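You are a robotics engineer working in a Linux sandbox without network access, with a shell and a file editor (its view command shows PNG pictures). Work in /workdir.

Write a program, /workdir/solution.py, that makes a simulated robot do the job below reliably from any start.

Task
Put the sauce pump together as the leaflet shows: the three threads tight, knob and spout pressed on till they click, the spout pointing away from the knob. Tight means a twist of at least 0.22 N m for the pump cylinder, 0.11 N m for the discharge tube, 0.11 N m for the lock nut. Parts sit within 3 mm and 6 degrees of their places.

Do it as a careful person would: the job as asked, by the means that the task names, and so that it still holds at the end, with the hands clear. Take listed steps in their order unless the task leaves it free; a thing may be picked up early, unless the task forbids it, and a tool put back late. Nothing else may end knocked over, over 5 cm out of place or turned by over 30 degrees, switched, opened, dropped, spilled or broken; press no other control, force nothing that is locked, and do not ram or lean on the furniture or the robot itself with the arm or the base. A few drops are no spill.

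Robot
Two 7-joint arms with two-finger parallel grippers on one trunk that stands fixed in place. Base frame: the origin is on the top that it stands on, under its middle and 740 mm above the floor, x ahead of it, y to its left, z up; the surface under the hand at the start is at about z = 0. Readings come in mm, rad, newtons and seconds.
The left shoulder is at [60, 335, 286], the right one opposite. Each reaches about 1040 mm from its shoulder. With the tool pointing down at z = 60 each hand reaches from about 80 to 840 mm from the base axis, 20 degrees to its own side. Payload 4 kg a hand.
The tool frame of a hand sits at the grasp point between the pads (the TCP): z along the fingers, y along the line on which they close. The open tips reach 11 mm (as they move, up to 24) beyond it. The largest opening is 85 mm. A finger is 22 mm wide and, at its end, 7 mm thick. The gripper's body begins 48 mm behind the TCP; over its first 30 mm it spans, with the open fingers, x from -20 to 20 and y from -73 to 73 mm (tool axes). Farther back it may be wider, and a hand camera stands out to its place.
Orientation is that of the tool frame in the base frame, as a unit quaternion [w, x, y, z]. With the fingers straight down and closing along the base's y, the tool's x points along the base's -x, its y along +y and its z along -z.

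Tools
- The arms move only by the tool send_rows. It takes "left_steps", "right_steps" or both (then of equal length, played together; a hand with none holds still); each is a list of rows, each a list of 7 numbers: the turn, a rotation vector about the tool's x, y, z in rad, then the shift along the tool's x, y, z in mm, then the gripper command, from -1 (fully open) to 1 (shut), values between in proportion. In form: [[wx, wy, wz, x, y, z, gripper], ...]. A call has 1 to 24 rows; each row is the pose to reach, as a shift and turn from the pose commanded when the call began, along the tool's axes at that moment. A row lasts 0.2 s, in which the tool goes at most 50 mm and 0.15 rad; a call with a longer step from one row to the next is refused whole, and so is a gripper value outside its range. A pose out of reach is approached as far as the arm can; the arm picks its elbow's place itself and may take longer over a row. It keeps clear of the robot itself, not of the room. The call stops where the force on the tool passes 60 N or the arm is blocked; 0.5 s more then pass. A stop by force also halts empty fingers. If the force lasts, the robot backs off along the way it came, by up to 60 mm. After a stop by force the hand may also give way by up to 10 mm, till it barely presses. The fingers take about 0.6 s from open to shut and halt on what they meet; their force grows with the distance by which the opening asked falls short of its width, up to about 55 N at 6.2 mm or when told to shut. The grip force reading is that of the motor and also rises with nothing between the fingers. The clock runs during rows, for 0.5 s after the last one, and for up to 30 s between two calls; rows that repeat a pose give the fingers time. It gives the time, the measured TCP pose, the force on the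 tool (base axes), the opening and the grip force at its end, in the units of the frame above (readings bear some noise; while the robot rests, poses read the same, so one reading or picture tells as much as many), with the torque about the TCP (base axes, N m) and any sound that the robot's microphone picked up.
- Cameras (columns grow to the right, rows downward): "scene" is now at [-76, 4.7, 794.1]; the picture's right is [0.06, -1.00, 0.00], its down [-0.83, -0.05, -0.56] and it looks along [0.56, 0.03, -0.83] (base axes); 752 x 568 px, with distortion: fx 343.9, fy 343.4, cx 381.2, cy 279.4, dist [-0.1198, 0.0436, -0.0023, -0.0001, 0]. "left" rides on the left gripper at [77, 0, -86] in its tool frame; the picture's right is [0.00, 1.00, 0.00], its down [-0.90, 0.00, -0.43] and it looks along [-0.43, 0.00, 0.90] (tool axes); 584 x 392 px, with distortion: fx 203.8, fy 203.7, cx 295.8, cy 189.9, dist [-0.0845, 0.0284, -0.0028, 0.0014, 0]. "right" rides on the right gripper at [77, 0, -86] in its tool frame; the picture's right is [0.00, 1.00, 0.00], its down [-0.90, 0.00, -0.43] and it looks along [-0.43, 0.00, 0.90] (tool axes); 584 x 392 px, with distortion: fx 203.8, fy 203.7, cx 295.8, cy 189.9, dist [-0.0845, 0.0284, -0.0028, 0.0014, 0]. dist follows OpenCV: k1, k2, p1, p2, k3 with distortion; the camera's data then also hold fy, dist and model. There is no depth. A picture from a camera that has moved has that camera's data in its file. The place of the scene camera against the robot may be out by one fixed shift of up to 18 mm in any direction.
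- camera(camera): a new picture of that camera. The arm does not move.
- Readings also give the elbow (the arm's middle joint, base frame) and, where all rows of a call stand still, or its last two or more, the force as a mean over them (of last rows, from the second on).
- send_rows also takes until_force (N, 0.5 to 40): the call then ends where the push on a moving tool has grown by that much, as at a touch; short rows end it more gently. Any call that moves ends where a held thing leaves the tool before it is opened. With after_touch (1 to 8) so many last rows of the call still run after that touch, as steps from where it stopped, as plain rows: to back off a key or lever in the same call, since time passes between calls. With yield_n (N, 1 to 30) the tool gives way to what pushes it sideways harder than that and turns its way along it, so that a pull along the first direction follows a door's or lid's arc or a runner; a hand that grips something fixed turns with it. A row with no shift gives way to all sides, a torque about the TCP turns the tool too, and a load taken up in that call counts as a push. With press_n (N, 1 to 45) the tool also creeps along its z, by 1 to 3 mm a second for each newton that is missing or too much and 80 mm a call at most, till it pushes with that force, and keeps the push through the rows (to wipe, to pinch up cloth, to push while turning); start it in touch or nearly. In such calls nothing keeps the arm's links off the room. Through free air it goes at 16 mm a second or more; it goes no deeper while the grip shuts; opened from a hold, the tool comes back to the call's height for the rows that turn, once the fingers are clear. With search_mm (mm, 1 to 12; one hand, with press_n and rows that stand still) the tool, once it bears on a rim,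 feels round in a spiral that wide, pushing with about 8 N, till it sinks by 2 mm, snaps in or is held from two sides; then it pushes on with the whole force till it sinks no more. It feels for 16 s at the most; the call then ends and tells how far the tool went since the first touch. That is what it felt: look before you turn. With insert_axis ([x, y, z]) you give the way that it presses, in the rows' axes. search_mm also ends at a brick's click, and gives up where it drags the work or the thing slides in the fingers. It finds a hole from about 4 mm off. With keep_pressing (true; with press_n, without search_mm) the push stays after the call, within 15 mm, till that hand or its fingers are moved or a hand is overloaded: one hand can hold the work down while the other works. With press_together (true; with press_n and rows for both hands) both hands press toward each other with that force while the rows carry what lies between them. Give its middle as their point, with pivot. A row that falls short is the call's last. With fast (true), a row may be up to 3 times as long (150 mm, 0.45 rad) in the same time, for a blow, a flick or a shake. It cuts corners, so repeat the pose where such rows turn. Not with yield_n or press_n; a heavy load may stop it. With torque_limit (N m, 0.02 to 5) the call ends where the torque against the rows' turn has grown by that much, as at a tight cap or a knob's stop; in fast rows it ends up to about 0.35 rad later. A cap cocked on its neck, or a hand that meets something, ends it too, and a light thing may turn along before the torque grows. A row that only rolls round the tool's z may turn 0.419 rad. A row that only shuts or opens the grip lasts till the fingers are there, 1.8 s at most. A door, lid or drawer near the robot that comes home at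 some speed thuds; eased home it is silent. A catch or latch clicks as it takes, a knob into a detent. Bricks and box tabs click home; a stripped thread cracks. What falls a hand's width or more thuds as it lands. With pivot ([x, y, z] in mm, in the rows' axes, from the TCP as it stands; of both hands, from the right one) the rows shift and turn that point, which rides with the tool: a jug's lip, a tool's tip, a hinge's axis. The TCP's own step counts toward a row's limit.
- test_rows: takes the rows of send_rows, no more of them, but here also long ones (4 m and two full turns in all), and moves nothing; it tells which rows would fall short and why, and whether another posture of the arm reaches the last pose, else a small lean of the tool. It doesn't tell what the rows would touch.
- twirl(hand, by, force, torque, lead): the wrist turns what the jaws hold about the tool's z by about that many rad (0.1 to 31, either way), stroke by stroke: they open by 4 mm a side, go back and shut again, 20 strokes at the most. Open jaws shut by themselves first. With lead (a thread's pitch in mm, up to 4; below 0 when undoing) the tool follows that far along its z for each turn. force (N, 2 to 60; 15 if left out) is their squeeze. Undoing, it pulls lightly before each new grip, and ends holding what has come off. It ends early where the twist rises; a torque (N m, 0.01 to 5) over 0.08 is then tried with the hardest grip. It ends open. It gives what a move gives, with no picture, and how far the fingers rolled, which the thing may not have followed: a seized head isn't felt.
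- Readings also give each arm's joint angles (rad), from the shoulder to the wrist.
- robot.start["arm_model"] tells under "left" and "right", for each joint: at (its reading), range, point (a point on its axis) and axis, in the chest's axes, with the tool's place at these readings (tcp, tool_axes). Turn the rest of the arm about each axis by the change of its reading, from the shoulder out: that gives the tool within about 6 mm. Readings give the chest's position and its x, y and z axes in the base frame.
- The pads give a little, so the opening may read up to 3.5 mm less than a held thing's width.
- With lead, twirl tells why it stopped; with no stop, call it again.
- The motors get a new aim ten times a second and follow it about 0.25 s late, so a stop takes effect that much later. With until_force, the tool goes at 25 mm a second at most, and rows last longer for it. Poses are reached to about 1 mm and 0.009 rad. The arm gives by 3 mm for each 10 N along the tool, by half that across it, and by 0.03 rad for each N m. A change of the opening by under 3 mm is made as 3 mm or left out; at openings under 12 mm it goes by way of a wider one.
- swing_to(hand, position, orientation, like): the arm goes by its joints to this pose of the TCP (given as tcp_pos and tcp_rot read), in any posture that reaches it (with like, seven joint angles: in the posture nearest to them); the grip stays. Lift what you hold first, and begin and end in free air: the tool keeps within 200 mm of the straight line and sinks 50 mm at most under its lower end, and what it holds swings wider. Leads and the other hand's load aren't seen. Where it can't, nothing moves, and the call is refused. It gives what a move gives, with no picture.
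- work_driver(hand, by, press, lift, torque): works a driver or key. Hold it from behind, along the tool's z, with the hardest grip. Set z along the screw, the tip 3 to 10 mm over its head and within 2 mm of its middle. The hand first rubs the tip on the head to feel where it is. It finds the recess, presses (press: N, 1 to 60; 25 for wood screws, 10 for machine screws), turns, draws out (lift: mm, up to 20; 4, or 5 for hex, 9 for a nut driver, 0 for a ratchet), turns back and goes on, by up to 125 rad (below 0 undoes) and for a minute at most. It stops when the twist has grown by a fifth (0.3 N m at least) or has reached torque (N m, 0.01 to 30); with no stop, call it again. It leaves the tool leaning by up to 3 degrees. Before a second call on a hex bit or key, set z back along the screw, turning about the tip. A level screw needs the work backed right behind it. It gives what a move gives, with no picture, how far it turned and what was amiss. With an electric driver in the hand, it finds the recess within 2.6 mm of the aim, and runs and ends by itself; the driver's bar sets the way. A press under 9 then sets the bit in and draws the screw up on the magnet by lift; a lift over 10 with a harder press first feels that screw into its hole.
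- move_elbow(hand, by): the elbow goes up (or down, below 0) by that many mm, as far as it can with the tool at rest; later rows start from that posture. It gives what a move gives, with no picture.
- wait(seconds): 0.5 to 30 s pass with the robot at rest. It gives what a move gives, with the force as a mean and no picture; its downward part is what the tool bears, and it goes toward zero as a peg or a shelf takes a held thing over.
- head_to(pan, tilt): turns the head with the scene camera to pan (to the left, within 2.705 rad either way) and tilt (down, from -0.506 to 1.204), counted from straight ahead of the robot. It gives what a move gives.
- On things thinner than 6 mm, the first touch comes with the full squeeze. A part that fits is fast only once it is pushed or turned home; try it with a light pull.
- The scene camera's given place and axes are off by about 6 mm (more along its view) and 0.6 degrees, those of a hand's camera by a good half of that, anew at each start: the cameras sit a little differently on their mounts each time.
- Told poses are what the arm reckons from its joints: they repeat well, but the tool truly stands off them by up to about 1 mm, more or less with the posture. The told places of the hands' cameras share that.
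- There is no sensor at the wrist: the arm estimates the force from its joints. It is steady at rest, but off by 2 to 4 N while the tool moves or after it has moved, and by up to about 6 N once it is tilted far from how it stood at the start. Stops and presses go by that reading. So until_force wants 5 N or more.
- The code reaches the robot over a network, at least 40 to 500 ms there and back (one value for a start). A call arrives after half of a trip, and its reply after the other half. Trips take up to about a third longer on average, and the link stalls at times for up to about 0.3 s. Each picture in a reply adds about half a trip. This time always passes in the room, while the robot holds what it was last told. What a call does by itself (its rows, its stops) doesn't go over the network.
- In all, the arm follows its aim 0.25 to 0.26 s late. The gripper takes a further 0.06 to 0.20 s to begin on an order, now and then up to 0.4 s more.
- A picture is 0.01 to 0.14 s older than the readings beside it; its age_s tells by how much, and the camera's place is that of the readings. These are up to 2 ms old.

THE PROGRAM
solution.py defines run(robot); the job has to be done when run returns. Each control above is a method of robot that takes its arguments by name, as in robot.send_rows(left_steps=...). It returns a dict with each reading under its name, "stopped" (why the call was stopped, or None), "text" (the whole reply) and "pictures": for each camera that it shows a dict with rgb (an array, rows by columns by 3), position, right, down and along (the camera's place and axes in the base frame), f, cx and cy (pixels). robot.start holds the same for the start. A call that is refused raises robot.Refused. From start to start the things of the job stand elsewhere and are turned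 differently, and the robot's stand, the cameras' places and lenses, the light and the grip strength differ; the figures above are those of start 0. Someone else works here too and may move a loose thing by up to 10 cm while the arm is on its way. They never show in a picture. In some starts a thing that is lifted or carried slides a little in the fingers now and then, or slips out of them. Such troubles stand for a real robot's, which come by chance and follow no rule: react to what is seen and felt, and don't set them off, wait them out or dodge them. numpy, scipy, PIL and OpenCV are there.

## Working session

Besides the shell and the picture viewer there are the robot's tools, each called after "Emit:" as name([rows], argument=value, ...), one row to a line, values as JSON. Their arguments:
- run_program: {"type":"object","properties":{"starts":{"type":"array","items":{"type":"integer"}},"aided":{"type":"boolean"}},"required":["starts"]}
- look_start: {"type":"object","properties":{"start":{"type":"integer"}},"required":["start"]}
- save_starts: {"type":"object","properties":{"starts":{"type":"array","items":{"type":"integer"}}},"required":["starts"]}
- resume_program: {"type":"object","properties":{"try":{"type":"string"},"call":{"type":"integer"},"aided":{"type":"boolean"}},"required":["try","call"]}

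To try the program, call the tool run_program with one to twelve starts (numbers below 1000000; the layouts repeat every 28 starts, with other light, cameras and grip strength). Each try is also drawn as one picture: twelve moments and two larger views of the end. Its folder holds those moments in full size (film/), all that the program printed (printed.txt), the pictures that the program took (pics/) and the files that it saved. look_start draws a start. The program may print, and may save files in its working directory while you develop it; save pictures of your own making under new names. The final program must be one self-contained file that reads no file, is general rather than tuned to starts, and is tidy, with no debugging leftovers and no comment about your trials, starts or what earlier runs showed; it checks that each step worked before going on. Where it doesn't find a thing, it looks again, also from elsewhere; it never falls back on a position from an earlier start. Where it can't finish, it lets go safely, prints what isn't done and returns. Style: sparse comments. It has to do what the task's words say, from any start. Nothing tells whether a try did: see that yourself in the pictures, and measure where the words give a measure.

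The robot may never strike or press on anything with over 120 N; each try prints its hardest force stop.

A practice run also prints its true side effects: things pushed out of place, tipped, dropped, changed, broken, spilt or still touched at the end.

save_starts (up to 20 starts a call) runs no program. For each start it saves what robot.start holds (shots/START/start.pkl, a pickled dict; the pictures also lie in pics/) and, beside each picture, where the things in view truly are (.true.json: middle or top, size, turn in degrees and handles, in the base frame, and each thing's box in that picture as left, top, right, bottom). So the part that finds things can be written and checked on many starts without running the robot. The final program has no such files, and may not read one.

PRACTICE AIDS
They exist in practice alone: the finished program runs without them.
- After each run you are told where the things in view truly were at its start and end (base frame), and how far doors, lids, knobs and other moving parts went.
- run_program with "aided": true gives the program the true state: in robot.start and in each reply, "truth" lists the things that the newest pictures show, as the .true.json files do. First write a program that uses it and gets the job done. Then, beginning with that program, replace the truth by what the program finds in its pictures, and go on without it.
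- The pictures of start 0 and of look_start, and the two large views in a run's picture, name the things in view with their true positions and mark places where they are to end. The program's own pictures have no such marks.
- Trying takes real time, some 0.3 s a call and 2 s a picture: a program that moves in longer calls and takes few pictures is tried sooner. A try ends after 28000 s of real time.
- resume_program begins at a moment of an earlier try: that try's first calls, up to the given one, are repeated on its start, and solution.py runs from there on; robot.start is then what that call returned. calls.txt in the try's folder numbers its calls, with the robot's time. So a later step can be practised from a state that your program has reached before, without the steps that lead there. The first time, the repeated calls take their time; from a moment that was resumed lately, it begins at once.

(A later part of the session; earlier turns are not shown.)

```bash
cd /workdir && cat src/g_parts.py src/i_bench.py
```

```text
BOARD_TOP, BODY_TOP = 12.0, 26.0
BOARD_MIDDLE, BOARD_HALF = np.array([0.0, -45.0]), np.array([290.0, 140.0])
BIG_PORT, SMALL_PORT = -24.0, 38.0
SPINS = np.arange(16) * np.pi / 8
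PEGS = [(250, -50, 3, 21), (125, -50, 5.2, 21), (210, 30, 5.2, 27), (150, 35, 9.2, 23), (-200, -120, 3, 21),
        (-195, -50, 4.6, 25), (0, -105, 6.5, 15), (-60, -105, 7.5, 15), (-240, 35, 20, 22), (-130, -105, 16, 25),
        (60, -105, 4, 25), (-258.3, -120, 4, 25), (-258.3, -55, 4, 25), (165, -135, 18, 20), (245, -135, 18, 20)]


def ring(bore, radius, height):
    return lathe((bore, 0), (radius, 0), (radius, height), (bore, height))


BOARD = block((*BOARD_MIDDLE, BOARD_TOP / 2), (*BOARD_HALF, BOARD_TOP / 2), 12)
BODY = (block((0, 0, 18.8), (56.1, 27.1, 6.8))
        + lathe((15.3, BODY_TOP), (15.3, 38), (9.5, 38)).moved(pose((BIG_PORT, 0, 0)))
        + lathe((10.3, BODY_TOP), (10.3, 38), (8, 38)).moved(pose((SMALL_PORT, 0, 0))))
LEAFLET = (block((0, 0, 148.5), (210, 1.5, 148.5), 15).moved(pose((0, -95, 1), rot(-0.47 * EX)))
           + block((0, 0, 1), (210, 96, 1), 15))


def grasp(centre, width, depth, pitch=0.0, side=1, azimuth=0.0):
    """The tool in a part's frame: leaning by pitch from the part's top, the tips `depth` past the centre."""
    z = -np.cos(pitch) * UP - np.sin(pitch) * heading(azimuth)
    y = side * heading(azimuth + np.pi / 2)
    return pose(centre + z * (depth - finger_reach(width)), np.column_stack([np.cross(y, z), y, z]))


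class Part:
    """A part of the pump. Its frame stands on the middle of its lower end, as it is mounted.

    grips: height, radius and tip depths of each place that the fingers can take; the first one serves to mount it.
    tilts: the angles of its axis at which it can rest. leans: those of the hand when it is mounted.
    usual: how well it matches a picture of itself. marked: which of its solids bear the colour.
    """

    def __init__(self, name, shape, colour, grips, tilts=(0,), leans=(0,), home=None, squeeze=7.0, layer="tones",
                 usual=0.6, marked=slice(None)):
        self.name, self.shape, self.colour, self.grips = name, shape, colour, grips
        self.tilts, self.leans, self.home = np.radians(tilts), np.radians(leans), home and pose(home)
        self.squeeze, self.layer, self.usual, self.marked = squeeze, layer, usual, marked
        self.round, self.spins, self.T, self.seat = bool(grips), SPINS, None, None
        self.skin = skin(shape.solids)
        self.middle = (self.skin.min(axis=0) + self.skin.max(axis=0)) / 2
        self.size = np.linalg.norm(self.skin - self.middle, axis=1).max()
        self.height = self.skin[:, 2].max()

    @cached_property
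    def core(self):
        """Points just under its coloured surface."""
        sizes = [(s.T, s.half + s.margin) for s in self.shape.solids[self.marked]]
        return thinned(skin([Solid(T, np.maximum(half - 3, 0.45 * half)) for T, half in sizes]), 24)

    @property
    def centre(self):
        return apply(self.T, self.middle)

    def solids(self, T=None):
        return [s.moved(self.T if T is None else T) for s in self.shape.solids]

    def grasps(self, mounting):
        """Each way to hold it: the tool's pose in its frame, the width held and a cost."""
        pitches = self.leans if mounting else np.radians(np.arange(0, 181, 15))
        return [(grasp(z * UP, 2 * radius, depth, pitch, side) @ pose(aside * EX), 2 * radius,
                 0.5 * k + 0.4 * j + 2.0 * pitch * mounting + 0.25 * abs(aside))
                for k, (z, radius, depths) in enumerate(self.grips[:1] if mounting else self.grips)
                for j, depth in enumerate(depths) for pitch in pitches for side in (1, -1)
                for aside in ((0, 6, -6) if self.size < 25 and (pitch or not mounting or len(self.tilts) == 1) else (0,))]

    def rests(self):
        return [rot(EY * tilt) for tilt in self.tilts]

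    def same_poses(self, T):
        """The pose, and the one end over end if the part is the same both ways."""
        plain = self.round and len(self.shape.solids) == 1 and self.home is None and abs(T[2, 2]) < 0.9
        return [T, T @ pose(UP * self.height, rot(EX * np.pi))][:1 + (plain and not isinstance(self, Ball))]


class Ball(Part):
    def __init__(self, name, radius, colour):
        super().__init__(name, ball(radius), colour, [(radius, radius, (4.0, 2.0))], leans=(0, 20, 40), squeeze=3.0)
        self.shape.solids = [Solid(pose(UP * radius), (0, 0), radius)]
        self.middle, self.size, self.height = UP * radius, radius, 2 * radius
        self.skin = self.middle + radius * np.vstack([np.eye(3), -np.eye(3)])


class Seal(Part):
    """A soft ring: it buckles in any but the lightest grip, and holds best by its flats."""

    def __init__(self):
        super().__init__("seal", ring(16.8, 22.5, 5), "red", [(2.5, 22.5, (5.5,))], home=(-130, -105, 20), squeeze=1.9)
        self.home, self.spins = self.home @ roll(np.radians(15)), np.radians(np.arange(0, 360, 30))


class Plate(Part):
    def __init__(self):
        shape = block((0, 0, 2.5), (60, 28, 2.5))
        for u, radius in ((BIG_PORT, 10.3), (SMALL_PORT, 7.1)):
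            shape += hole((u, 0, 5), radius)
        super().__init__("bridge plate", shape, "black", [], home=(205, -135, 21))

    def grasps(self, mounting):
        return [(grasp(np.array([u, 0, 2.5]), 56, depth, pitch, side), 56.0, 0.1 * abs(u - 20) + 0.2 * (7 - depth) + 2 * abs(pitch))
                for u in (20, 30) for depth in (7, 1.5) for pitch in (0, 0.3, -0.3) for side in (1, -1)]


class Spout(Part):
    def __init__(self):
        shape = lathe((6.4, 0), (10.8, 0), (10.8, 15.3), (10.8, 20.2), (6.3, 24.3)) + pipe(
            [(0, 0, 24.3), (0, 0, 34.5), (2.3, 0, 39.8), (7.5, 0, 42), (45, 0, 42.6), (51.6, 0, 39.7), (62, 0, 24.8)], 5.9)
        super().__init__("spout", shape, "red", [])

    def grasps(self, mounting):
        ways = [(grasp(10 * UP, 21.6, depth, pitch, side, azimuth) @ pose(aside * EX), 21.6,
                 1.5 * abs(pitch - 0.8) + 0.1 * (9 - depth) + 0.15 * abs(aside))
                for depth in (9, 6, 4) for pitch in np.radians((30, 40, 50, 60, 70, 80, 90))
                for azimuth in (np.pi / 2, -np.pi / 2) for side in (1, -1) for aside in (0, 5, -5)]
        if mounting:
            return ways
        along = pose((26, 0, 42.3), rot(EY * np.pi / 2))
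        return ways + [(along @ grasp(np.zeros(3), 11.8, depth, pitch, side, azimuth + lean), 11.8, 0.5)
                       for depth in (6, 3) for pitch in np.radians((65, 90, 115)) for side in (1, -1)
                       for azimuth in (np.pi / 2, -np.pi / 2) for lean in (0, 0.2, -0.2)]

    def rests(self):
        return [rot(EX * np.radians(tilt)) for tilt in (102, -102, 80, -80)]


def thinned(items, count):
    return items[np.random.default_rng(0).permutation(len(items))[:count]]


def skin(solids):
    """Points spread over the outside of the solids."""
    points = []
    for s in solids:
        spans = [np.linspace(-h, h, 2 + int(h / 6)) for h in s.half]
        if len(spans) == 2:
            angles = np.linspace(0, 2 * np.pi, 4 * (2 + int(s.half[0] / 10)), endpoint=False)
            local = [s.half[0] * heading(a) + z * UP for a in angles for z in spans[1]]
        else:
            local = lattice(*spans, 0)[:, :3]
        points.append(apply(s.T, local))
    return np.vstack(points)


def kit():
    """The parts in the leaflet's order."""
    cylinder = lathe((16.5, 0), (19.6, 0), (19.6, 2.4), (20.7, 2.4), (20.7, 15.4), (20.3, 15.4), (20.3, 84.6), (16.5, 84.6))
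    tube = lathe((11.3, 0), (14.6, 0), (14.6, 17.5), (7.5, 24), (7.5, 74.5), (11.7, 74.5), (11.7, 90.5), (5.7, 90.5),
                 (5.7, 135), (3.7, 135))
    plunger = lathe((0, 0), (16.1, 0), (16.1, 14.5), (3.9, 14.5), (3.9, 167.3), (3.0, 168.5), (0, 168.5))
    bush = lathe((4.2, 0), (9.2, 0), (9.2, 5.2), (14, 5.2), (14, 15), (4.2, 15))
    knob = lathe((4.5, 0), (10.5, 0), (10.5, 12), (18.9, 15.2), (18.9, 24.3), (13.1, 31.2), (0, 31.2))
    collars = [Part(f"{which} collar", ring(4.4, 11.3, 10), "blue", [(5, 11.3, (4, 2))], (0, 90), (0, 15, 30),
                    home=(-258.3, v, 17), squeeze=4.0) for which, v in (("first", -55), ("second", -120))]
    return [
        Part("body", BODY, "steel", [], usual=0.5, marked=slice(1)),
        Ball("white ball", 8.0, "white"),
        Ball("blue ball", 6.5, "blue"),
        Seal(),
        Part("cylinder", cylinder, "steel", [(68, 20.3, (10, 14)), (50, 20.3, (12, 8))], (0, 90, 180)),
        Part("discharge tube", tube, "steel", [(82.5, 11.7, (7.5, 5)), (60, 7.5, (8, 5)), (112, 5.7, (7, 4))], (0, 92.3, 84),
             usual=0.42),
        Part("plunger", plunger, "white", [(150, 3.9, (10,)), (60, 3.9, (7, 4)), (90, 3.9, (6, 3))], (0, 94.5),
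             usual=0.4, marked=slice(1)),
        Plate(),
        Part("lock nut", ring(6.9, 13.6, 12), "brass", [(6, 13.6, (3.5, 2))], (0, 45, 90)),
        Part("guide bush", bush, "white", [(10.1, 14, (4, 2, 1))], (0, 45, 90, 135, 180), (25, 32), squeeze=4.0),
        *collars,
        Part("spring", ring(7, 9, 50), "wire", [(36, 9, (7, 4)), (25, 9, (7, 4)), (14, 9, (7, 4))], (0, 90), squeeze=3.0,
             layer="grain", usual=0.38),
        Part("washer", ring(4.6, 11.9, 5), "red", [(2.5, 11.9, (5,))], leans=(0, 15, 30), home=(60, -105, 21), squeeze=4.0),
        Part("knob", knob, "black", [(20, 18.9, (6, 4, 9)), (6, 10.5, (4,))], (0, 55, 70, 90, 180), usual=0.65),
        Spout()]
TABLE = Solid(pose((500, 0, -50)), (2000, 2000, 50))
POSTS = [Solid(pose((60, y, 150)), (60, 190)) for y in (-335, 335)] + [Solid(pose((-60, 0, 400)), (70, 50, 450))]
TOOL_DOWN = axes_from(-UP, -EX)
PARKING = {"left": pose((300, 450, 350), TOOL_DOWN), "right": pose((420, -520, 380), TOOL_DOWN)}
SURVEY = {"right": [(-330, 60, 305, 0.0), (-340, -80, 305, -0.8), (-200, -100, 305, -1.6), (-130, 70, 305, -0.8)],
          "left": [(60, 40, 400, 3.1), (230, 70, 305, 3.1), (230, -120, 305, 2.3), (30, -150, 305, 1.6),
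                   (40, 70, 305, 1.6), (-130, 0, 305, 2.3)]}
ALIKE = 0.55


class Bench:
    """The robot, and what it knows of the things before it."""

    def __init__(self, robot):
        self.robot, self.state, self.heard = robot, robot.start, []
        self.arms = {name: Arm(self, name) for name in HANDS}
        self.parts = {part.name: part for part in kit()}
        self.body = self.parts["body"]
        self.body.seat = np.eye(4)
        self.board, self.last, self.fixtures, self.mistaken, self.failures, self.moved = None, None, [], [], {}, {}

    def surfaces(self):
        return [TABLE, BOARD.solids[0].moved(self.board)]

    def things(self, *without):
        return self.fixtures + [solid for part in self.parts.values() if part.T is not None and part not in without
                                for solid in part.solids()]

    def solids(self, *without):
        return self.surfaces() + self.things(*without)

    def loose(self):
        held = [arm.part for arm in self.arms.values()]
        return [part for part in self.parts.values() if part.seat is None and part not in held]

    def make_way(self, arm, solids=None):
        """Parks the other arm."""
        for other in self.arms.values():
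            if other is not arm and gap(other.T, PARKING[other.name])[0] > 30:
                other.travel(PARKING[other.name], solids or self.solids())

    def unknown_room(self):
        """Where things may be, as long as they haven't been seen."""
        return [TABLE, *POSTS, Solid(self.board @ pose((0, -40, 90)), (420, 200, 85)),
                Solid(self.board @ pose((0, 330, 135)), (380, 115, 135))]

    def view_from_above(self, arm, place, roll, solids):
        """A picture from a place over the board, or from as near to it as the arm gets."""
        eye, down = apply(self.board, place), rot(UP * roll) @ -self.board[:3, 1]
        inward = unit((arm.kin.points[1] - eye) * (1, 1, 0))
        poses = np.array([arm.camera_pose(eye + back * inward, eye + back * inward - UP + 0.2 * d, d)
                          for back in range(0, 181, 30) for d in (rot(UP * turn) @ down for turn in (0, 0.8, -0.8))])
        costs = arm.effort(poses, solids) + 0.2 * np.arange(len(poses))
        costs[clearance(carried(arm.body(), poses), solids) < 8] = np.inf
        for k in [k for k in np.argsort(costs) if np.isfinite(costs[k])][:3]:
            try:
                arm.travel(poses[k], solids)
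                return [arm.picture()]
            except Trouble:
                continue
        return []

    def survey(self, solids, aside=0.0):
        views = []
        for name, places in SURVEY.items():
            arm = self.arms[name]
            self.make_way(arm, solids)
            arm.grip(FULLY_OPEN)
            for u, v, z, roll in places:
                views += self.view_from_above(arm, (u + aside, v + aside, z), roll, solids)
        return views

    def scene(self):
        return View(self.robot.camera(camera="scene")["pictures"]["scene"])

    def get_bearings(self):
        """Finds the board, the leaflet and the parts, and learns how the cameras sit on the hands."""
        for arm in self.arms.values():
            arm.move(shifted(arm.T, UP * max(1.0, 360 - arm.T[2, 3])))
        for arm in self.arms.values():
            arm.travel(PARKING[arm.name], [Solid(pose((500, 0, 0)), (2000, 2000, 280))])
        overview = self.scene()
        self.board = find_board(overview)
        for tilt in (1.15, 0.8):
            if self.board is None:
                self.robot.head_to(pan=0.0, tilt=tilt)
                overview = self.scene()
                self.board = find_board(overview)
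        if self.board is None:
            raise Trouble("the board is not to be seen")
        views = self.survey(self.unknown_room())
        homed = [part for part in self.parts.values() if part.home is not None]
        scenery = sum((part.shape.moved(part.home) for part in homed), BOARD + BODY)
        turned = self.board @ pose((*2 * BOARD_MIDDLE, 0), rot(UP * np.pi))
        self.board, _ = max((fit(scenery, T, views, freedom((16, 16, 0), (0, 0, 0.02))) for T in (self.board, turned)),
                            key=lambda f: f[1])
        self.board, support = adjust(scenery, self.board, views, 8.0)
        if support < 0.3:
            raise Trouble("the board does not look as it should")
        leaflet, support = find_leaflet(overview, self.board, views)
        stand = LEAFLET.solids + [Solid(pose((0, 40, 80)), (170, 55, 80))]
        self.body.T = self.board
        self.fixtures = POSTS + [
            Solid(self.board @ pose((u, v, top / 2)), (radius, top / 2)) for u, v, radius, top in PEGS] + (
            [s.moved(leaflet, 0.5) for s in stand] if support > 0.2 else self.unknown_room()[-1:])
        for part in homed:
            T, likeness = settle_on(part, self.board @ part.home, views, POSTS, 1.0, self.board)
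            part.T = T if likeness > ALIKE else None
        self.search(views, (-540, -290), (480, 250))
        for arm in reversed(self.arms.values()):
            self.make_way(arm)
            views += self.study(arm, self.over_body(arm), self.board[:3, 3] + 30 * UP)
        self.board, _ = adjust(scenery, self.board, views, 3.0, self.things(self.body, *homed)[len(self.fixtures):])
        self.body.T = self.board

    def over_body(self, arm):
        poses = np.array([self.board @ pose(UP * z, rot(UP * turn) @ TOOL_DOWN)
                          for z in (100, 150, 220) for turn in np.arange(0, 6.2, np.pi / 4)])
        costs = arm.effort(poses, self.solids()) + poses[:, 2, 3] / 50
        costs[clearance(carried(arm.body(), poses), self.solids()) < 15] = np.inf
        return poses[np.argmin(costs)]

    def search(self, views, low, high):
        """Looks for all missing parts within a rectangle on the board's axes."""
        missing = [part for part in self.loose() if part.T is None]
        known = self.things()
        maps = Search(views, self.board, known, low, high)
        finds = [(*settle_on(part, T, views, known, 3.5, self.board), part) for part in missing for T in maps.proposals(part, 4)]
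        for T, likeness, part in sorted(finds, key=lambda f: -f[1]):
            centre = apply(T, part.middle)
            if part.T is not None or likeness < 0.4 or any(p is part and norm(c - centre) < 8 for p, c in self.mistaken):
                continue
            if likeness < 0.9:
                T, likeness = polish(part, (T, likeness), views, known, 8, self.board)
            if likeness > ALIKE and not self.occupied(part, T):
                part.T = T

    def occupied(self, part, T):
        points = apply(T, thinned(skin([Solid(s.T, 0.5 * s.half) for s in part.shape.solids]), 60))
        inside = [solid.distance(points) < 1 for solid in self.things(part)]
        return np.any(inside, axis=0).mean() > 0.15

    def search_around(self, views, point, reach=150):
        middle = apply(inverse(self.board), point)[:2]
        self.search(views, middle - reach, middle + reach)

    def locate(self, part, near=None):
        """Makes sure that the part's place is known, looking again and from elsewhere if need be."""
        if part.T is None and near is not None:
            arm = min(self.arms.values(), key=lambda a: norm(a.kin.points[1] - near))
            self.make_way(arm)
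            arm.grip(FULLY_OPEN)
            u, v, _ = apply(inverse(self.board), near)
            views = [view for du, dv in ((-70, 0), (70, 0), (0, -70))
                     for view in self.view_from_above(arm, (u + du, min(v, 90) + dv, 310), SURVEY[arm.name][1][3], self.solids())]
            self.search_around(views, near, 240)
        for aside in (0.0, -50.0):
            if part.T is None:
                views = self.survey(self.solids(), aside)
                self.recheck(views)
                self.search(views, (-620, -330), (560, 330))
                self.mistaken = []
        if part.T is None:
            raise Trouble(f"the {part.name} is not to be found")

    def recheck(self, views, *without):
        """Forgets the places of loose parts that are plainly no longer there. Gives those places."""
        gone = []
        for part in self.loose():
            if part.T is not None and part not in without:
                others, points = self.things(part), apply(part.T, part.core)
                clear = [v for v in views if norm(v.eye - part.centre) < 380 and v.sees(points, others, 25).mean() > 0.8]
                if clear and settle_on(part, part.T, clear, others, 2.0, self.board)[1] < 0.4:
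                    gone.append(part.centre)
                    part.T = None
        return gone

    def study(self, arm, T, point, onward=(), aside=0 * EX):
        """Two pictures of a point: one with the tool turned about it, and one from near T."""
        solids, views = self.solids(), []
        for turns, beyond in (((1.57, -1.57, 1.1, -1.1, 0.6, -0.6), ()), ((0.0,), onward)):
            choices = [(turn, lift, share) for turn in turns for lift in (0, 25, 60, 110) for share in (1, 0)]
            poses = np.array([motion(np.r_[0, 0, lift, 0, 0, turn], point) @ T @ pose(aside * share)
                              for turn, lift, share in choices])
            costs = arm.effort(poses, solids) + [1.2 * abs(abs(turn) - 1.57) + lift / 50 - share for turn, lift, share in choices]
            room = clearance(carried(arm.body(), poses), solids)
            costs += np.where(room > min(8.0, room.max() - 1), 0, np.inf)
            eyes = (poses @ arm.mount)[:, :3, 3]
            costs += [3 * any(s.hides(point[None], eye, 0)[0] and s.distance(point) > 1 for s in solids) for eye in eyes]
            best = [k for k in np.argsort(costs) if np.isfinite(costs[k])]
            for k, insist in [(k, False) for k in best[:3]] + [(k, True) for k in best[:len(turns) == 1]]:
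                try:
                    arm.travel(poses[k], solids, beyond, insist)
                except Trouble:
                    continue
                views.append(arm.picture())
                break
        return views
```

```bash
cd /workdir && cat src/f_vision.py src/h_search.py
```

```text
COLOURS = ("red", "blue", "white", "black", "steel", "brass", "wire")
OPEN_FINGERS = lines(*[(np.multiply(a, (1, side, 1)), np.multiply(b, (1, side, 1))) for side in (1, -1) for a, b in (
    ((-10.1, 42.6, 7), (-10.1, 42.6, -17)), ((-8.5, 42.6, 9), (7.5, 42.6, 9)), ((9.2, 43.5, 9), (9.2, 50, 9)),
    ((9.2, 50.9, 7), (9.2, 50.9, -24)), ((9.2, 45.45, 7), (9.2, 45.45, -24)), ((9.2, 46.3, -26.1), (9.2, 50, -26.1)))])


def ramp(x, low, high):
    return np.clip((x - low) / (high - low), 0, 1)


class View:
    """A picture with its camera; a hand's picture also knows where that hand stood."""

    def __init__(self, picture, arm=None):
        self.rgb, self.arm = np.ascontiguousarray(picture["rgb"], np.uint8), arm
        self.told = told_place(picture)
        self.focal = np.array([picture["f"], picture.get("fy", picture["f"])])
        self.centre = np.array([picture["cx"], picture["cy"]])
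        self.dist = np.array(picture.get("dist", np.zeros(5)), float)
        self.error = np.eye(4)
        self.blinds = []
        if arm:
            self.tool, self.hand = self.told @ inverse(arm.mount), hand_solids(arm.width)
            self.blinds = [s.moved(self.tool) for s in self.hand + (arm.part.solids(arm.held) if arm.part else [])]

    @property
    def place(self):
        return self.error @ self.told @ (self.arm.correction if self.arm else np.eye(4))

    @property
    def eye(self):
        return self.place[:3, 3]

    def in_hand(self, blinded=True):
        """The same view in the frame of its tool."""
        view = copy.copy(self)
        view.told, view.error, view.blinds = self.arm.mount, np.eye(4), self.hand * blinded
        return view

    def project(self, points):
        T = self.place
        p = (points - T[:3, 3]) @ T[:3, :3]
        depth = np.maximum(p[..., 2], 1e-3)
        x, y = np.clip(p[..., 0] / depth, -4, 4), np.clip(p[..., 1] / depth, -4, 4)
        k1, k2, p1, p2, k3 = self.dist
        r = x * x + y * y
        s = 1 + r * (k1 + r * (k2 + r * k3))
        return np.stack([x * s + 2 * p1 * x * y + p2 * (r + 2 * x * x),
                         y * s + p1 * (r + 2 * y * y) + 2 * p2 * x * y], -1) * self.focal + self.centre

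    def sees(self, points, solids=(), border=4):
        uv, eye = self.project(points), self.eye
        seen = (uv > border).all(axis=1) & (uv < np.array(self.rgb.shape[1::-1]) - 1 - border).all(axis=1)
        if seen.any():
            middle = points[seen].mean(axis=0)
            spread = np.linalg.norm(points[seen] - middle, axis=1).max() + 2
            for grow, group in ((0.8, self.blinds), (-0.3, solids)):
                for solid in group:
                    share = np.clip((solid.T[:3, 3] - middle) @ (eye - middle) / norm(eye - middle) ** 2, 0, 1)
                    if norm(middle + share * (eye - middle) - solid.T[:3, 3]) < spread + norm(solid.half):
                        seen &= ~solid.hides(points, eye, grow)
        return seen

    @cached_property
    def tones(self):
        """Logarithmic colours, with the colour differences stressed."""
        rgb = cv2.GaussianBlur(self.rgb.astype(np.float32), (0, 0), 0.5)
        level = np.percentile(self.rgb[::4, ::4, 1], 70)
        mix = np.array([[0.33, 0.34, 0.33], [0.7, -0.7, 0], [0.3, 0.3, -0.6]], np.float32)
        return np.log(rgb + np.float32(0.5 * level + 5)) @ mix.T

    @cached_property
    def grain(self):
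        """How finely patterned the picture is round each pixel."""
        grey = self.tones[..., 0]
        fine = np.abs(grey - cv2.medianBlur(grey, 5))
        return (cv2.GaussianBlur(np.minimum(fine, 0.08), (0, 0), 2.0) * 10)[..., None]

    @cached_property
    def colours(self):
        """How well each pixel suits each of the COLOURS, 0 to 255."""
        r, g, b = np.moveaxis(self.rgb.astype(np.float32) + 6, 2, 0)
        small = cv2.resize(self.rgb, None, fx=0.25, fy=0.25, interpolation=cv2.INTER_AREA)
        around = cv2.resize(cv2.medianBlur(small, 25), r.shape[::-1]).astype(np.float32) + 6
        level = np.maximum(around.max(axis=2), 0.8 * np.percentile(small.max(axis=2), 70))
        top = np.maximum(np.maximum(r, g), b)
        pale = ramp(np.minimum(np.minimum(r, g), b) / top, 0.45, 0.65)
        return np.dstack([np.uint8(255 * suits) for suits in (
            ramp(r / g, 1.7, 2.2) * ramp(b / g, 0.5, 0.75),
            ramp(b / r, 1.35, 1.8),
            pale * ramp(b / around[..., 2], 1.02, 1.25) * ramp(top / level, 0.7, 0.95),
            ramp(top / level, 0.85, 0.55) * ramp(b / top, 0.35, 0.6) * ramp(r / top, 0.45, 0.6),
            pale,
            np.maximum(ramp(b / r, 0.72, 0.55) * ramp(g / r, 0.45, 0.6), 0.8 * ramp(top, 225, 250)),
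            ramp(self.grain[..., 0], 0.1, 0.3) * ramp(cv2.blur(b, (5, 5)) / cv2.blur(top, (5, 5)), 0.3, 0.5))])


def sample(image, uv):
    flat = uv.reshape(-1, uv.shape[-2], 2).astype(np.float32)
    values = cv2.remap(image, flat, None, cv2.INTER_LINEAR, borderMode=cv2.BORDER_REPLICATE)
    return values.reshape(uv.shape[:-1] + image.shape[2:])


class Evidence:
    """The picture edges near a shape's outline in one view."""

    def __init__(self, shape, T, view, reach, solids=(), layer="tones"):
        points, tangents, weights = shape.edges(apply(inverse(T), view.eye))
        points, tangents = apply(T, points), tangents @ T[:3, :3].T
        seen = view.sees(points, solids) if len(points) else np.zeros(0, bool)
        self.points, tangents, self.weights = points[seen], tangents[seen], weights[seen]
        self.share = seen.mean() if len(points) else 0.0
        if not seen.any():
            return
        uv = self.uv = view.project(self.points)
        slopes = (view.project(self.points[:, None] + 0.1 * np.eye(3)) - uv[:, None]) / 0.1
        along = unit((tangents[:, :, None] * slopes).sum(1))
        across = along[:, ::-1] * (1, -1)
        self.pull = (slopes * across[:, None]).sum(2)
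        reach = min(24.0, 2.0 + reach * np.median(np.linalg.norm(self.pull, axis=1)))
        ticks = np.arange(-int(reach * 2) - 2, int(reach * 2) + 3) / 2
        grid = uv[:, None, None] + np.array([-1.2, 0, 1.2])[:, None, None] * along[:, None, None]
        tones = sample(getattr(view, layer), grid + ticks[:, None] * across[:, None, None]).mean(axis=1)
        steep = np.linalg.norm(tones[:, 2:] - tones[:, :-2], axis=2)
        left, mid, right = steep[:, :-2], steep[:, 1:-1], steep[:, 2:]
        peaks = np.where((mid > left) & (mid >= right), mid, 0)
        offsets = ticks[2:-2] + 0.25 * (left - right) / np.minimum(left - 2 * mid + right, -1e-6)
        best = np.argsort(-peaks, axis=1)[:, :6]
        peaks, self.offsets = np.take_along_axis(peaks, best, 1), np.take_along_axis(offsets, best, 1)
        self.strengths = peaks**2 / (peaks**2 + 0.035**2) * (0.7 + 0.3 * peaks / (peaks + 0.15))

    def rates(self, pivot):
        """Pixels that each point moves per mm and per rad of a motion about the pivot."""
        return np.hstack([self.pull, np.cross(self.points - pivot, self.pull)])


def motion(step, pivot):
    R = rot(step[3:])
    return pose(pivot + step[:3] - R @ pivot, R)


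def agreement(found, moves, width):
    offsets, strengths, _ = found
    return strengths * np.exp(-0.5 * ((offsets - moves[..., None]) / width) ** 2)


def pooled(evidence):
    return [np.concatenate([getattr(e, key) for e in evidence]) for key in ("offsets", "strengths", "weights")]


def snap(found, J, x, pulled, widths):
    """Robust least squares: the x, in units of its prior spread, that lays the outline on the edges."""
    offsets, _, weights = found
    for width in widths:
        match = agreement(found, J @ x, width)
        total = match.sum(axis=1)
        target = (match * offsets).sum(axis=1) / (total + 1e-9)
        w = 0.3 * weights * match.max(axis=1) / (total + 0.25) / max(width, 0.6) ** 2
        information = J.T @ (J * w[:, None]) + np.eye(len(x))
        x = np.linalg.solve(information, J.T @ (w * target) - pulled)
    return x


def scan(found, J, pulled, tries):
    """A random search for the best x, narrowing round the best ones so far."""
    offsets, strengths, weights = found
    keep = np.random.default_rng(0).permutation(len(J))[:260]
    ticks = np.arange(-26, 26.1, 0.5, dtype=np.float32)
    table = agreement((offsets[keep, None], strengths[keep, None], None), ticks, 1.0).max(axis=2)
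    table = (table * weights[keep, None] / weights[keep].sum()).astype(np.float32)
    rng, best = np.random.default_rng(1), np.zeros((1, J.shape[1]))
    for spread in (0.8, 0.35, 0.15):
        x = np.vstack([best, best[rng.integers(len(best), size=tries)] + spread * rng.normal(size=(tries, J.shape[1]))])
        index = np.clip((x @ J[keep].T) * 2 + 52.5, 0, 104).astype(int)
        value = table[np.arange(len(keep)), index].sum(axis=1) - 0.006 * ((x + pulled) ** 2).sum(axis=1)
        best = x[np.argsort(-value)[:8]]
    return best[0]


def freedom(shift, turn=0.0, axes=None):
    """Columns of the motions that a fit may make, each as large as its expected error."""
    axes = np.eye(3) if axes is None else axes
    columns = np.zeros((6, 6))
    columns[:3, :3], columns[3:, 3:] = axes * shift, axes * turn
    return columns[:, np.abs(columns).sum(axis=0) > 0]


def fit(shape, T, views, free, solids=(), pivot=None, layer="tones", tries=500):
    """Moves a shape from T till its outline lies on the edges in the views. Gives the pose and its support, 0 to 1."""
    points = np.vstack([shape.creases[:, :3], shape.limbs[:, :3]])
    pivot = apply(T, (points.min(axis=0) + points.max(axis=0)) / 2 if pivot is None else pivot)
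    size = np.linalg.norm(apply(T, points) - pivot, axis=1).max()
    reach = 1.6 * np.abs(free[:3]).max() + size * np.abs(free[3:]).max()
    total, placed, support = np.zeros(free.shape[1]), T, 0.0
    for stage, widths in enumerate(((1.2, 0.9, 0.7), (1.0, 0.8, 0.6, 0.6), (0.6, 0.5, 0.5))):
        evidence = [Evidence(shape, placed, v, (reach, min(reach, 2.0), 0.5)[stage], solids, layer) for v in views]
        evidence = [e for e in evidence if len(e.points) > 7]
        if not evidence:
            return T, 0.0
        found = pooled(evidence)
        J = np.vstack([e.rates(pivot + (free @ total)[:3]) for e in evidence]) @ free
        x = scan(found, J, total, tries) if stage == 0 and tries else np.zeros(len(total))
        x = snap(found, J, x, total, widths)
        total += x
        placed = motion(free @ total, pivot) @ T
        support = agreement(found, J @ x, 0.7).max(axis=1) @ found[2] / (found[2].sum() + 5)
    return placed, float(support)


def adjust(shape, T, views, doubt, solids=()):
    """Finds the board's pose and the errors of the cameras' mounts, from views with open hands.

    doubt: how far the views may disagree.
    """
    arms = list({v.arm.name: v.arm for v in views}.values())
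    fingers = [v.in_hand(False) for arm in arms for v in [v for v in views if v.arm is arm][-2:]]
    board, mount, wobble = freedom((12, 12, 0.4), (0, 0, 0.02)), freedom(3.0, 0.007), freedom(0.35, 0.0012)
    starts = [a.correction for a in arms]
    total = np.zeros(4 + 6 * len(arms) + 6 * len(views))
    origin, placed = T[:3, 3], T
    for stage, (reach, widths) in enumerate(((0.3, (12, 6, 3, 2, 1.5)), (1.5, (1, 0.8, 0.6)), (0.5, (0.6, 0.5, 0.5)))):
        evidence, rows = [], []
        for k, view in enumerate(views + fingers):
            on_board = k < len(views)
            seen, at, hiding = (shape, placed, solids) if on_board else (OPEN_FINGERS, np.eye(4), ())
            free = freedom((doubt, doubt, doubt / 3), doubt / 1000) if on_board else freedom(doubt / 2)
            alone = at if stage else fit(seen, at, [view], free, hiding)[0]
            e = Evidence(seen, alone, view, reach, hiding)
            if len(e.points) > 7:
                e.offsets += (e.pull * (e.points - apply(at @ inverse(alone), e.points))).sum(axis=1, keepdims=True)
                J, a, b = np.zeros((len(e.points), len(total))), 4 + 6 * arms.index(view.arm), 4 + 6 * (len(arms) + k)
                own = -e.rates(view.eye)
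                J[:, a:a + 6] = own @ np.kron(np.eye(2), view.place[:3, :3]) @ mount
                if on_board:
                    J[:, :4], J[:, b:b + 6] = e.rates(origin) @ board, own @ wobble
                evidence.append(e)
                rows.append(J)
        found, J = pooled(evidence), np.vstack(rows)
        x = snap(found, J, np.zeros(len(total)), total, widths)
        total += x
        placed = motion(board @ total[:4], origin) @ T
        steps = total[4:].reshape(-1, 6)
        for arm, start, step in zip(arms, starts, steps):
            arm.correction = start @ motion(mount @ step, np.zeros(3))
        for view, step in zip(views, steps[len(arms):]):
            view.error = motion(wobble @ step, view.told[:3, 3])
    return placed, float(agreement(found, J @ x, 0.7).max(axis=1) @ found[2] / found[2].sum())
def open_pixels(view, solids):
    """1 where the picture shows the table or what lies on it, 0 where one of the solids is in the way."""
    rows, columns = view.rgb.shape[:2]
    uv = np.stack(np.meshgrid(np.arange(1, columns, 3.0), np.arange(1, rows, 3.0)), 2)
    rays = cv2.undistortPoints(((uv - view.centre) / view.focal).reshape(-1, 1, 2), np.eye(3), view.dist)[:, 0]
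    rays, eye = np.column_stack([rays, np.ones(len(rays))]) @ view.place[:3, :3].T, view.eye
    ground = eye + rays * (eye[2] / np.maximum(-rays[:, 2:], 0.2))
    free = rays[:, 2] < -0.2
    for solid in solids:
        free[free] = ~solid.hides(ground[free], eye, 2.5)
    return cv2.resize(free.reshape(uv.shape[:2]).astype(np.float32), (columns, rows))


def resting(part, axes, place):
    """The part's pose with its middle over the place and its lowest point at the place's height."""
    lowest = (part.skin @ axes.T)[:, 2].min() if not isinstance(part, Ball) else (axes @ part.middle)[2] - part.size
    return pose(place - (axes @ part.middle) * (1, 1, 0) - lowest * UP, axes)


class Search:
    """Edges and colours of several views, gathered on level planes, in which outlines are tried everywhere."""

    CELL, STEP, LEVELS, BINS, RIM = 2.0, 6.0, 11, 8, 46

    def __init__(self, views, board, known, low, high):
        self.board = board
        self.grid = np.stack(np.meshgrid(*[np.arange(a, b, self.CELL) for a, b in zip(low, high)], [0.0]), -1)[:, :, 0]
        rows, columns = self.grid.shape[:2]
        rims = [bar((*(BOARD_MIDDLE + BOARD_HALF * a), 8), (*(BOARD_MIDDLE + BOARD_HALF * b), 8), 0.5, 4).moved(board)
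                for a, b in (((1, 1), (1, -1)), ((1, -1), (-1, -1)), ((-1, -1), (-1, 1)), ((-1, 1), (1, 1)))]
        layers = [(v, open_pixels(v, v.blinds + known), open_pixels(v, rims)) for v in views]
        self.edges = np.zeros((self.LEVELS, self.BINS, rows + 2 * self.RIM, columns + 2 * self.RIM), np.int8)
        self.colours = np.zeros((self.LEVELS, len(COLOURS)) + self.edges.shape[2:], np.int8)
        inner = np.s_[self.RIM:-self.RIM, self.RIM:-self.RIM]
        for level in range(self.LEVELS):
            points = apply(board, self.grid + UP * level * self.STEP).astype(np.float32)
            total = sum(self.contribution(points, *layer) for layer in layers)
            mean = total[..., 1:3] / (total[..., :1] + 0.02)
            for k in range(self.BINS):
                angle = 2 * np.pi * k / self.BINS
                along = cv2.GaussianBlur(mean[..., 0] * np.cos(angle) + mean[..., 1] * np.sin(angle), (0, 0), 0.6)
                self.edges[level, k][inner] = 100 * np.clip(along, -0.15, 0.6)
            self.colours[level][(slice(None), *inner)] = np.moveaxis(total[..., 4:] / (total[..., 3:4] + 0.02), 2, 0) / 2.55

    def contribution(self, points, view, free, off_rims):
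        coarse = points[::4, ::4]
        way = view.eye - coarse
        far = np.linalg.norm(way, axis=2)
        wide = np.stack(np.meshgrid(np.arange(points.shape[1]) / 4, np.arange(points.shape[0]) / 4), 2).astype(np.float32)
        spread = cv2.remap(np.dstack([view.project(coarse), (way[..., 2] / far) ** 4 * (250 / far) ** 2]).astype(np.float32),
                           wide, None, cv2.INTER_LINEAR, borderMode=cv2.BORDER_REPLICATE)
        uv = np.ascontiguousarray(spread[..., :2])
        weight = cv2.erode(cv2.remap(free, uv, None, cv2.INTER_LINEAR), np.ones((3, 3))) * spread[..., 2]
        tones = sample(view.tones, uv)
        gx, gy = (cv2.Sobel(tones, cv2.CV_32F, *d, scale=0.125) for d in ((1, 0), (0, 1)))
        scale = 1 / ((gx * gx + gy * gy).sum(2) + 0.035**2)
        ones, trust = np.ones_like(weight), sample(off_rims, uv)
        found = [trust, (gy * gy - gx * gx).sum(2) * scale * trust, -2 * (gx * gy).sum(2) * scale * trust]
        return np.dstack(found + [ones, cv2.remap(view.colours, uv, None, cv2.INTER_NEAREST)]) * weight[..., None]

    def mean(self, maps, points, kinds):
        rows, columns = self.grid.shape[:2]
        total = np.zeros((rows, columns), np.int16)
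        cells = np.round(points / (self.CELL, self.CELL, self.STEP)).astype(int) + (self.RIM, self.RIM, 0)
        for (x, y, level), kind in zip(cells, kinds):
            total += maps[min(level, self.LEVELS - 1), kind, y:y + rows, x:x + columns]
        return total * np.float32(0.01 / len(points))

    def proposals(self, part, count):
        """The likeliest few poses of the part for each way that it can rest."""
        outside = (np.abs(self.grid[..., :2] - BOARD_MIDDLE) - BOARD_HALF).max(axis=2)
        surfaces = [(BOARD_TOP, outside < 0.5 * part.size), (0.0, outside > -0.5 * part.size)]
        inner, found = part.core, []
        for rest in part.rests():
            base = resting(part, rest, np.zeros(3))
            shape = part.shape.moved(base)
            points, tangents, _ = shape.edges(UP * 3000)
            if (points[:, 2] < 54).sum() < 12:
                points, tangents = shape.creases[:, :3], shape.creases[:, 3:6]
            keep = thinned(np.flatnonzero(points[:, 2] < 54), 70)
            points, slopes = points[keep], np.arctan2(tangents[keep, 1], tangents[keep, 0])
            inside = apply(base, inner)
            inside = inside[inside[:, 2] < 54]
            turns = 1 if part.round and abs(rest[2, 2]) > 0.99 else int(1.3 * part.size) + 4
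            best, poses, which = np.zeros(outside.shape, np.float32), [], np.zeros(outside.shape, np.int16)
            for yaw in np.linspace(0, 2 * np.pi, turns, endpoint=False):
                bins = np.round((slopes + yaw) * self.BINS / np.pi).astype(int) % self.BINS
                for height, allowed in surfaces:
                    T = pose(UP * height, rot(UP * yaw))
                    tint = self.mean(self.colours, apply(T, inside), [COLOURS.index(part.colour)] * len(inside))
                    outline = self.mean(self.edges, apply(T, points), bins)
                    score = (0.3 * tint**2 if part.colour == "wire" else (outline + 0.03) * (0.1 + tint)) * allowed
                    which[score > best] = len(poses)
                    best = np.maximum(best, score)
                    poses.append(T @ base)
            peaks = np.argwhere((best == cv2.dilate(best, np.ones((7, 7)))) & (best > 0.02))
            peaks = sorted(map(tuple, peaks), key=lambda at: -best[at])[:count]
            found += [(best[at], self.board @ pose(self.grid[at]) @ poses[which[at]]) for at in peaks]
        top = max((score for score, _ in found), default=0)
        return [T for score, T in found if score > 0.3 * top]


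def tint(part, T, views, solids):
    """How far the pictures show the part's colour where it would be."""
    points, seen = apply(T, part.core), []
    for view in views:
        uv = view.project(points[view.sees(points, solids)]).round().astype(int)
        seen += list(view.colours[uv[:, 1], uv[:, 0], COLOURS.index(part.colour)])
    return float(np.sum(seen)) / 255 / (len(seen) + 1)


def hover(part, T, board):
    """How far the part's lowest point is over the board or the table."""
    points = apply(inverse(board) @ T, part.skin if not isinstance(part, Ball) else [part.middle])
    ground = BOARD_TOP * (np.abs(points[:, :2] - BOARD_MIDDLE) < BOARD_HALF - 2).all(axis=1)
    return (points[:, 2] - ground).min() - part.size * isinstance(part, Ball)


def settle_on(part, T, views, solids, spread, board):
    """Fits a resting part near T to the views. Gives its pose and its likeness, about 1 for the real thing."""
    points, chosen = apply(T, part.core), []
    for view in sorted(views, key=lambda v: norm(v.eye - points.mean(axis=0))):
        if len(chosen) < 4 and view.sees(points, solids, 10).mean() > 0.35:
            chosen.append(view)
    if isinstance(part, Ball):
        turns = np.zeros((6, 0))
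    elif part.round:
        flat = abs(T[2, 2]) > 0.99 and part.height > 0.8 * part.size
        turn = spread * (0.012 if flat else min(0.06, 2.0 / part.size))
        turns = freedom(0, (turn, turn, 0), T[:3, :3])
    else:
        turns = freedom(0, spread * 0.035)
    T, support = fit(part.shape, T, chosen, np.hstack([freedom((spread, spread, min(spread, 3.0))), turns]), solids, layer=part.layer)
    space = hover(part, T, board)
    if chosen and 0.8 < abs(space) and space < 4:
        sight = unit(sum(unit(view.eye - apply(T, part.middle)) for view in chosen))
        down = fit(part.shape, shifted(T, -space * sight / max(sight[2], 0.5)), chosen,
                   np.hstack([freedom((1.5, 1.5, 0.2)), 0.3 * turns]), solids, layer=part.layer, tries=200)
        T, support = down if space < -1.5 or down[1] > 0.88 * support else (T, support)
    mirrors = part.colour == "steel" and part.round and abs(T[2, 2]) > 0.98
    return T, support * (0.25 + 0.75 * max(tint(part, T, chosen, solids), 0.65 * mirrors)) / part.usual


def polish(part, found, views, solids, tries, board):
    """Tries the fit again from turned poses, for a part that leans on something."""
    rng = np.random.default_rng(2)
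    for _ in range(0 if isinstance(part, Ball) else tries):
        T = found[0]
        start = motion(np.r_[0, 0, 0, rng.normal(size=3) * min(0.4, 9 / part.size)], apply(T, part.middle)) @ T
        found = max(found, settle_on(part, start, views, solids, 3.5, board), key=lambda f: f[1])
    return found


def find_board(view):
    """The board's rough pose, from its colour; it may be the wrong way round."""
    grid = np.stack(np.meshgrid(np.arange(0, 1100, 3.0), np.arange(-600, 600, 3.0), [BOARD_TOP]), -1)[:, :, 0]
    hue, depth, light = np.moveaxis(cv2.cvtColor(sample(view.rgb, view.project(grid)), cv2.COLOR_RGB2HSV), 2, 0)
    mask = cv2.morphologyEx(np.uint8((hue > 15) & (hue < 38) & (depth > 120) & (light > 40)), cv2.MORPH_OPEN, np.ones((3, 3)))
    count, labels, stats, _ = cv2.connectedComponentsWithStats(mask)
    if count < 2:
        return None
    centre, size, angle = cv2.minAreaRect(grid[labels == 1 + np.argmax(stats[1:, 4])][:, :2].astype(np.float32))
    if np.abs(np.sort(size)[::-1] - 2 * BOARD_HALF).max() > 45:
        return None
    return pose((*centre, 0), rot(UP * np.radians((angle + 90 * (size[0] < size[1])) % 180))) @ pose((*-BOARD_MIDDLE, 0))


def find_leaflet(view, board, views):
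    """The leaflet's pose behind the board, roughly from the scene's view and then from the others."""
    poses = np.array([board @ pose((u, v, 0), rot(UP * yaw)) for u in range(-200, 201, 12) for v in range(220, 340, 8)
                      for yaw in np.arange(-0.4, 0.41, 0.04)], np.float32)
    points, tangents, _ = LEAFLET.edges(apply(inverse(board @ pose((0, 270, 0))), view.eye))
    keep = thinned(np.arange(len(points)), 70)
    tones, scores = cv2.GaussianBlur(view.tones[..., 0], (0, 0), 1.5), []
    for batch in np.array_split(poses, 20):
        uv, ahead = (view.project(p @ batch[:, :3, :3].transpose(0, 2, 1) + batch[:, None, :3, 3])
                     for p in (points[keep], points[keep] + tangents[keep]))
        across = 2.5 * unit(ahead - uv)[..., ::-1] * (1, -1)
        scores.append(np.minimum(np.abs(sample(tones, uv + across) - sample(tones, uv - across)), 0.15).mean(axis=1))
    rough = poses[np.argsort(-np.concatenate(scores))[:24:4]].astype(float)
    return max((fit(LEAFLET, T, views, freedom((18, 14, 0), (0, 0, 0.03))) for T in rough), key=lambda f: f[1])
```

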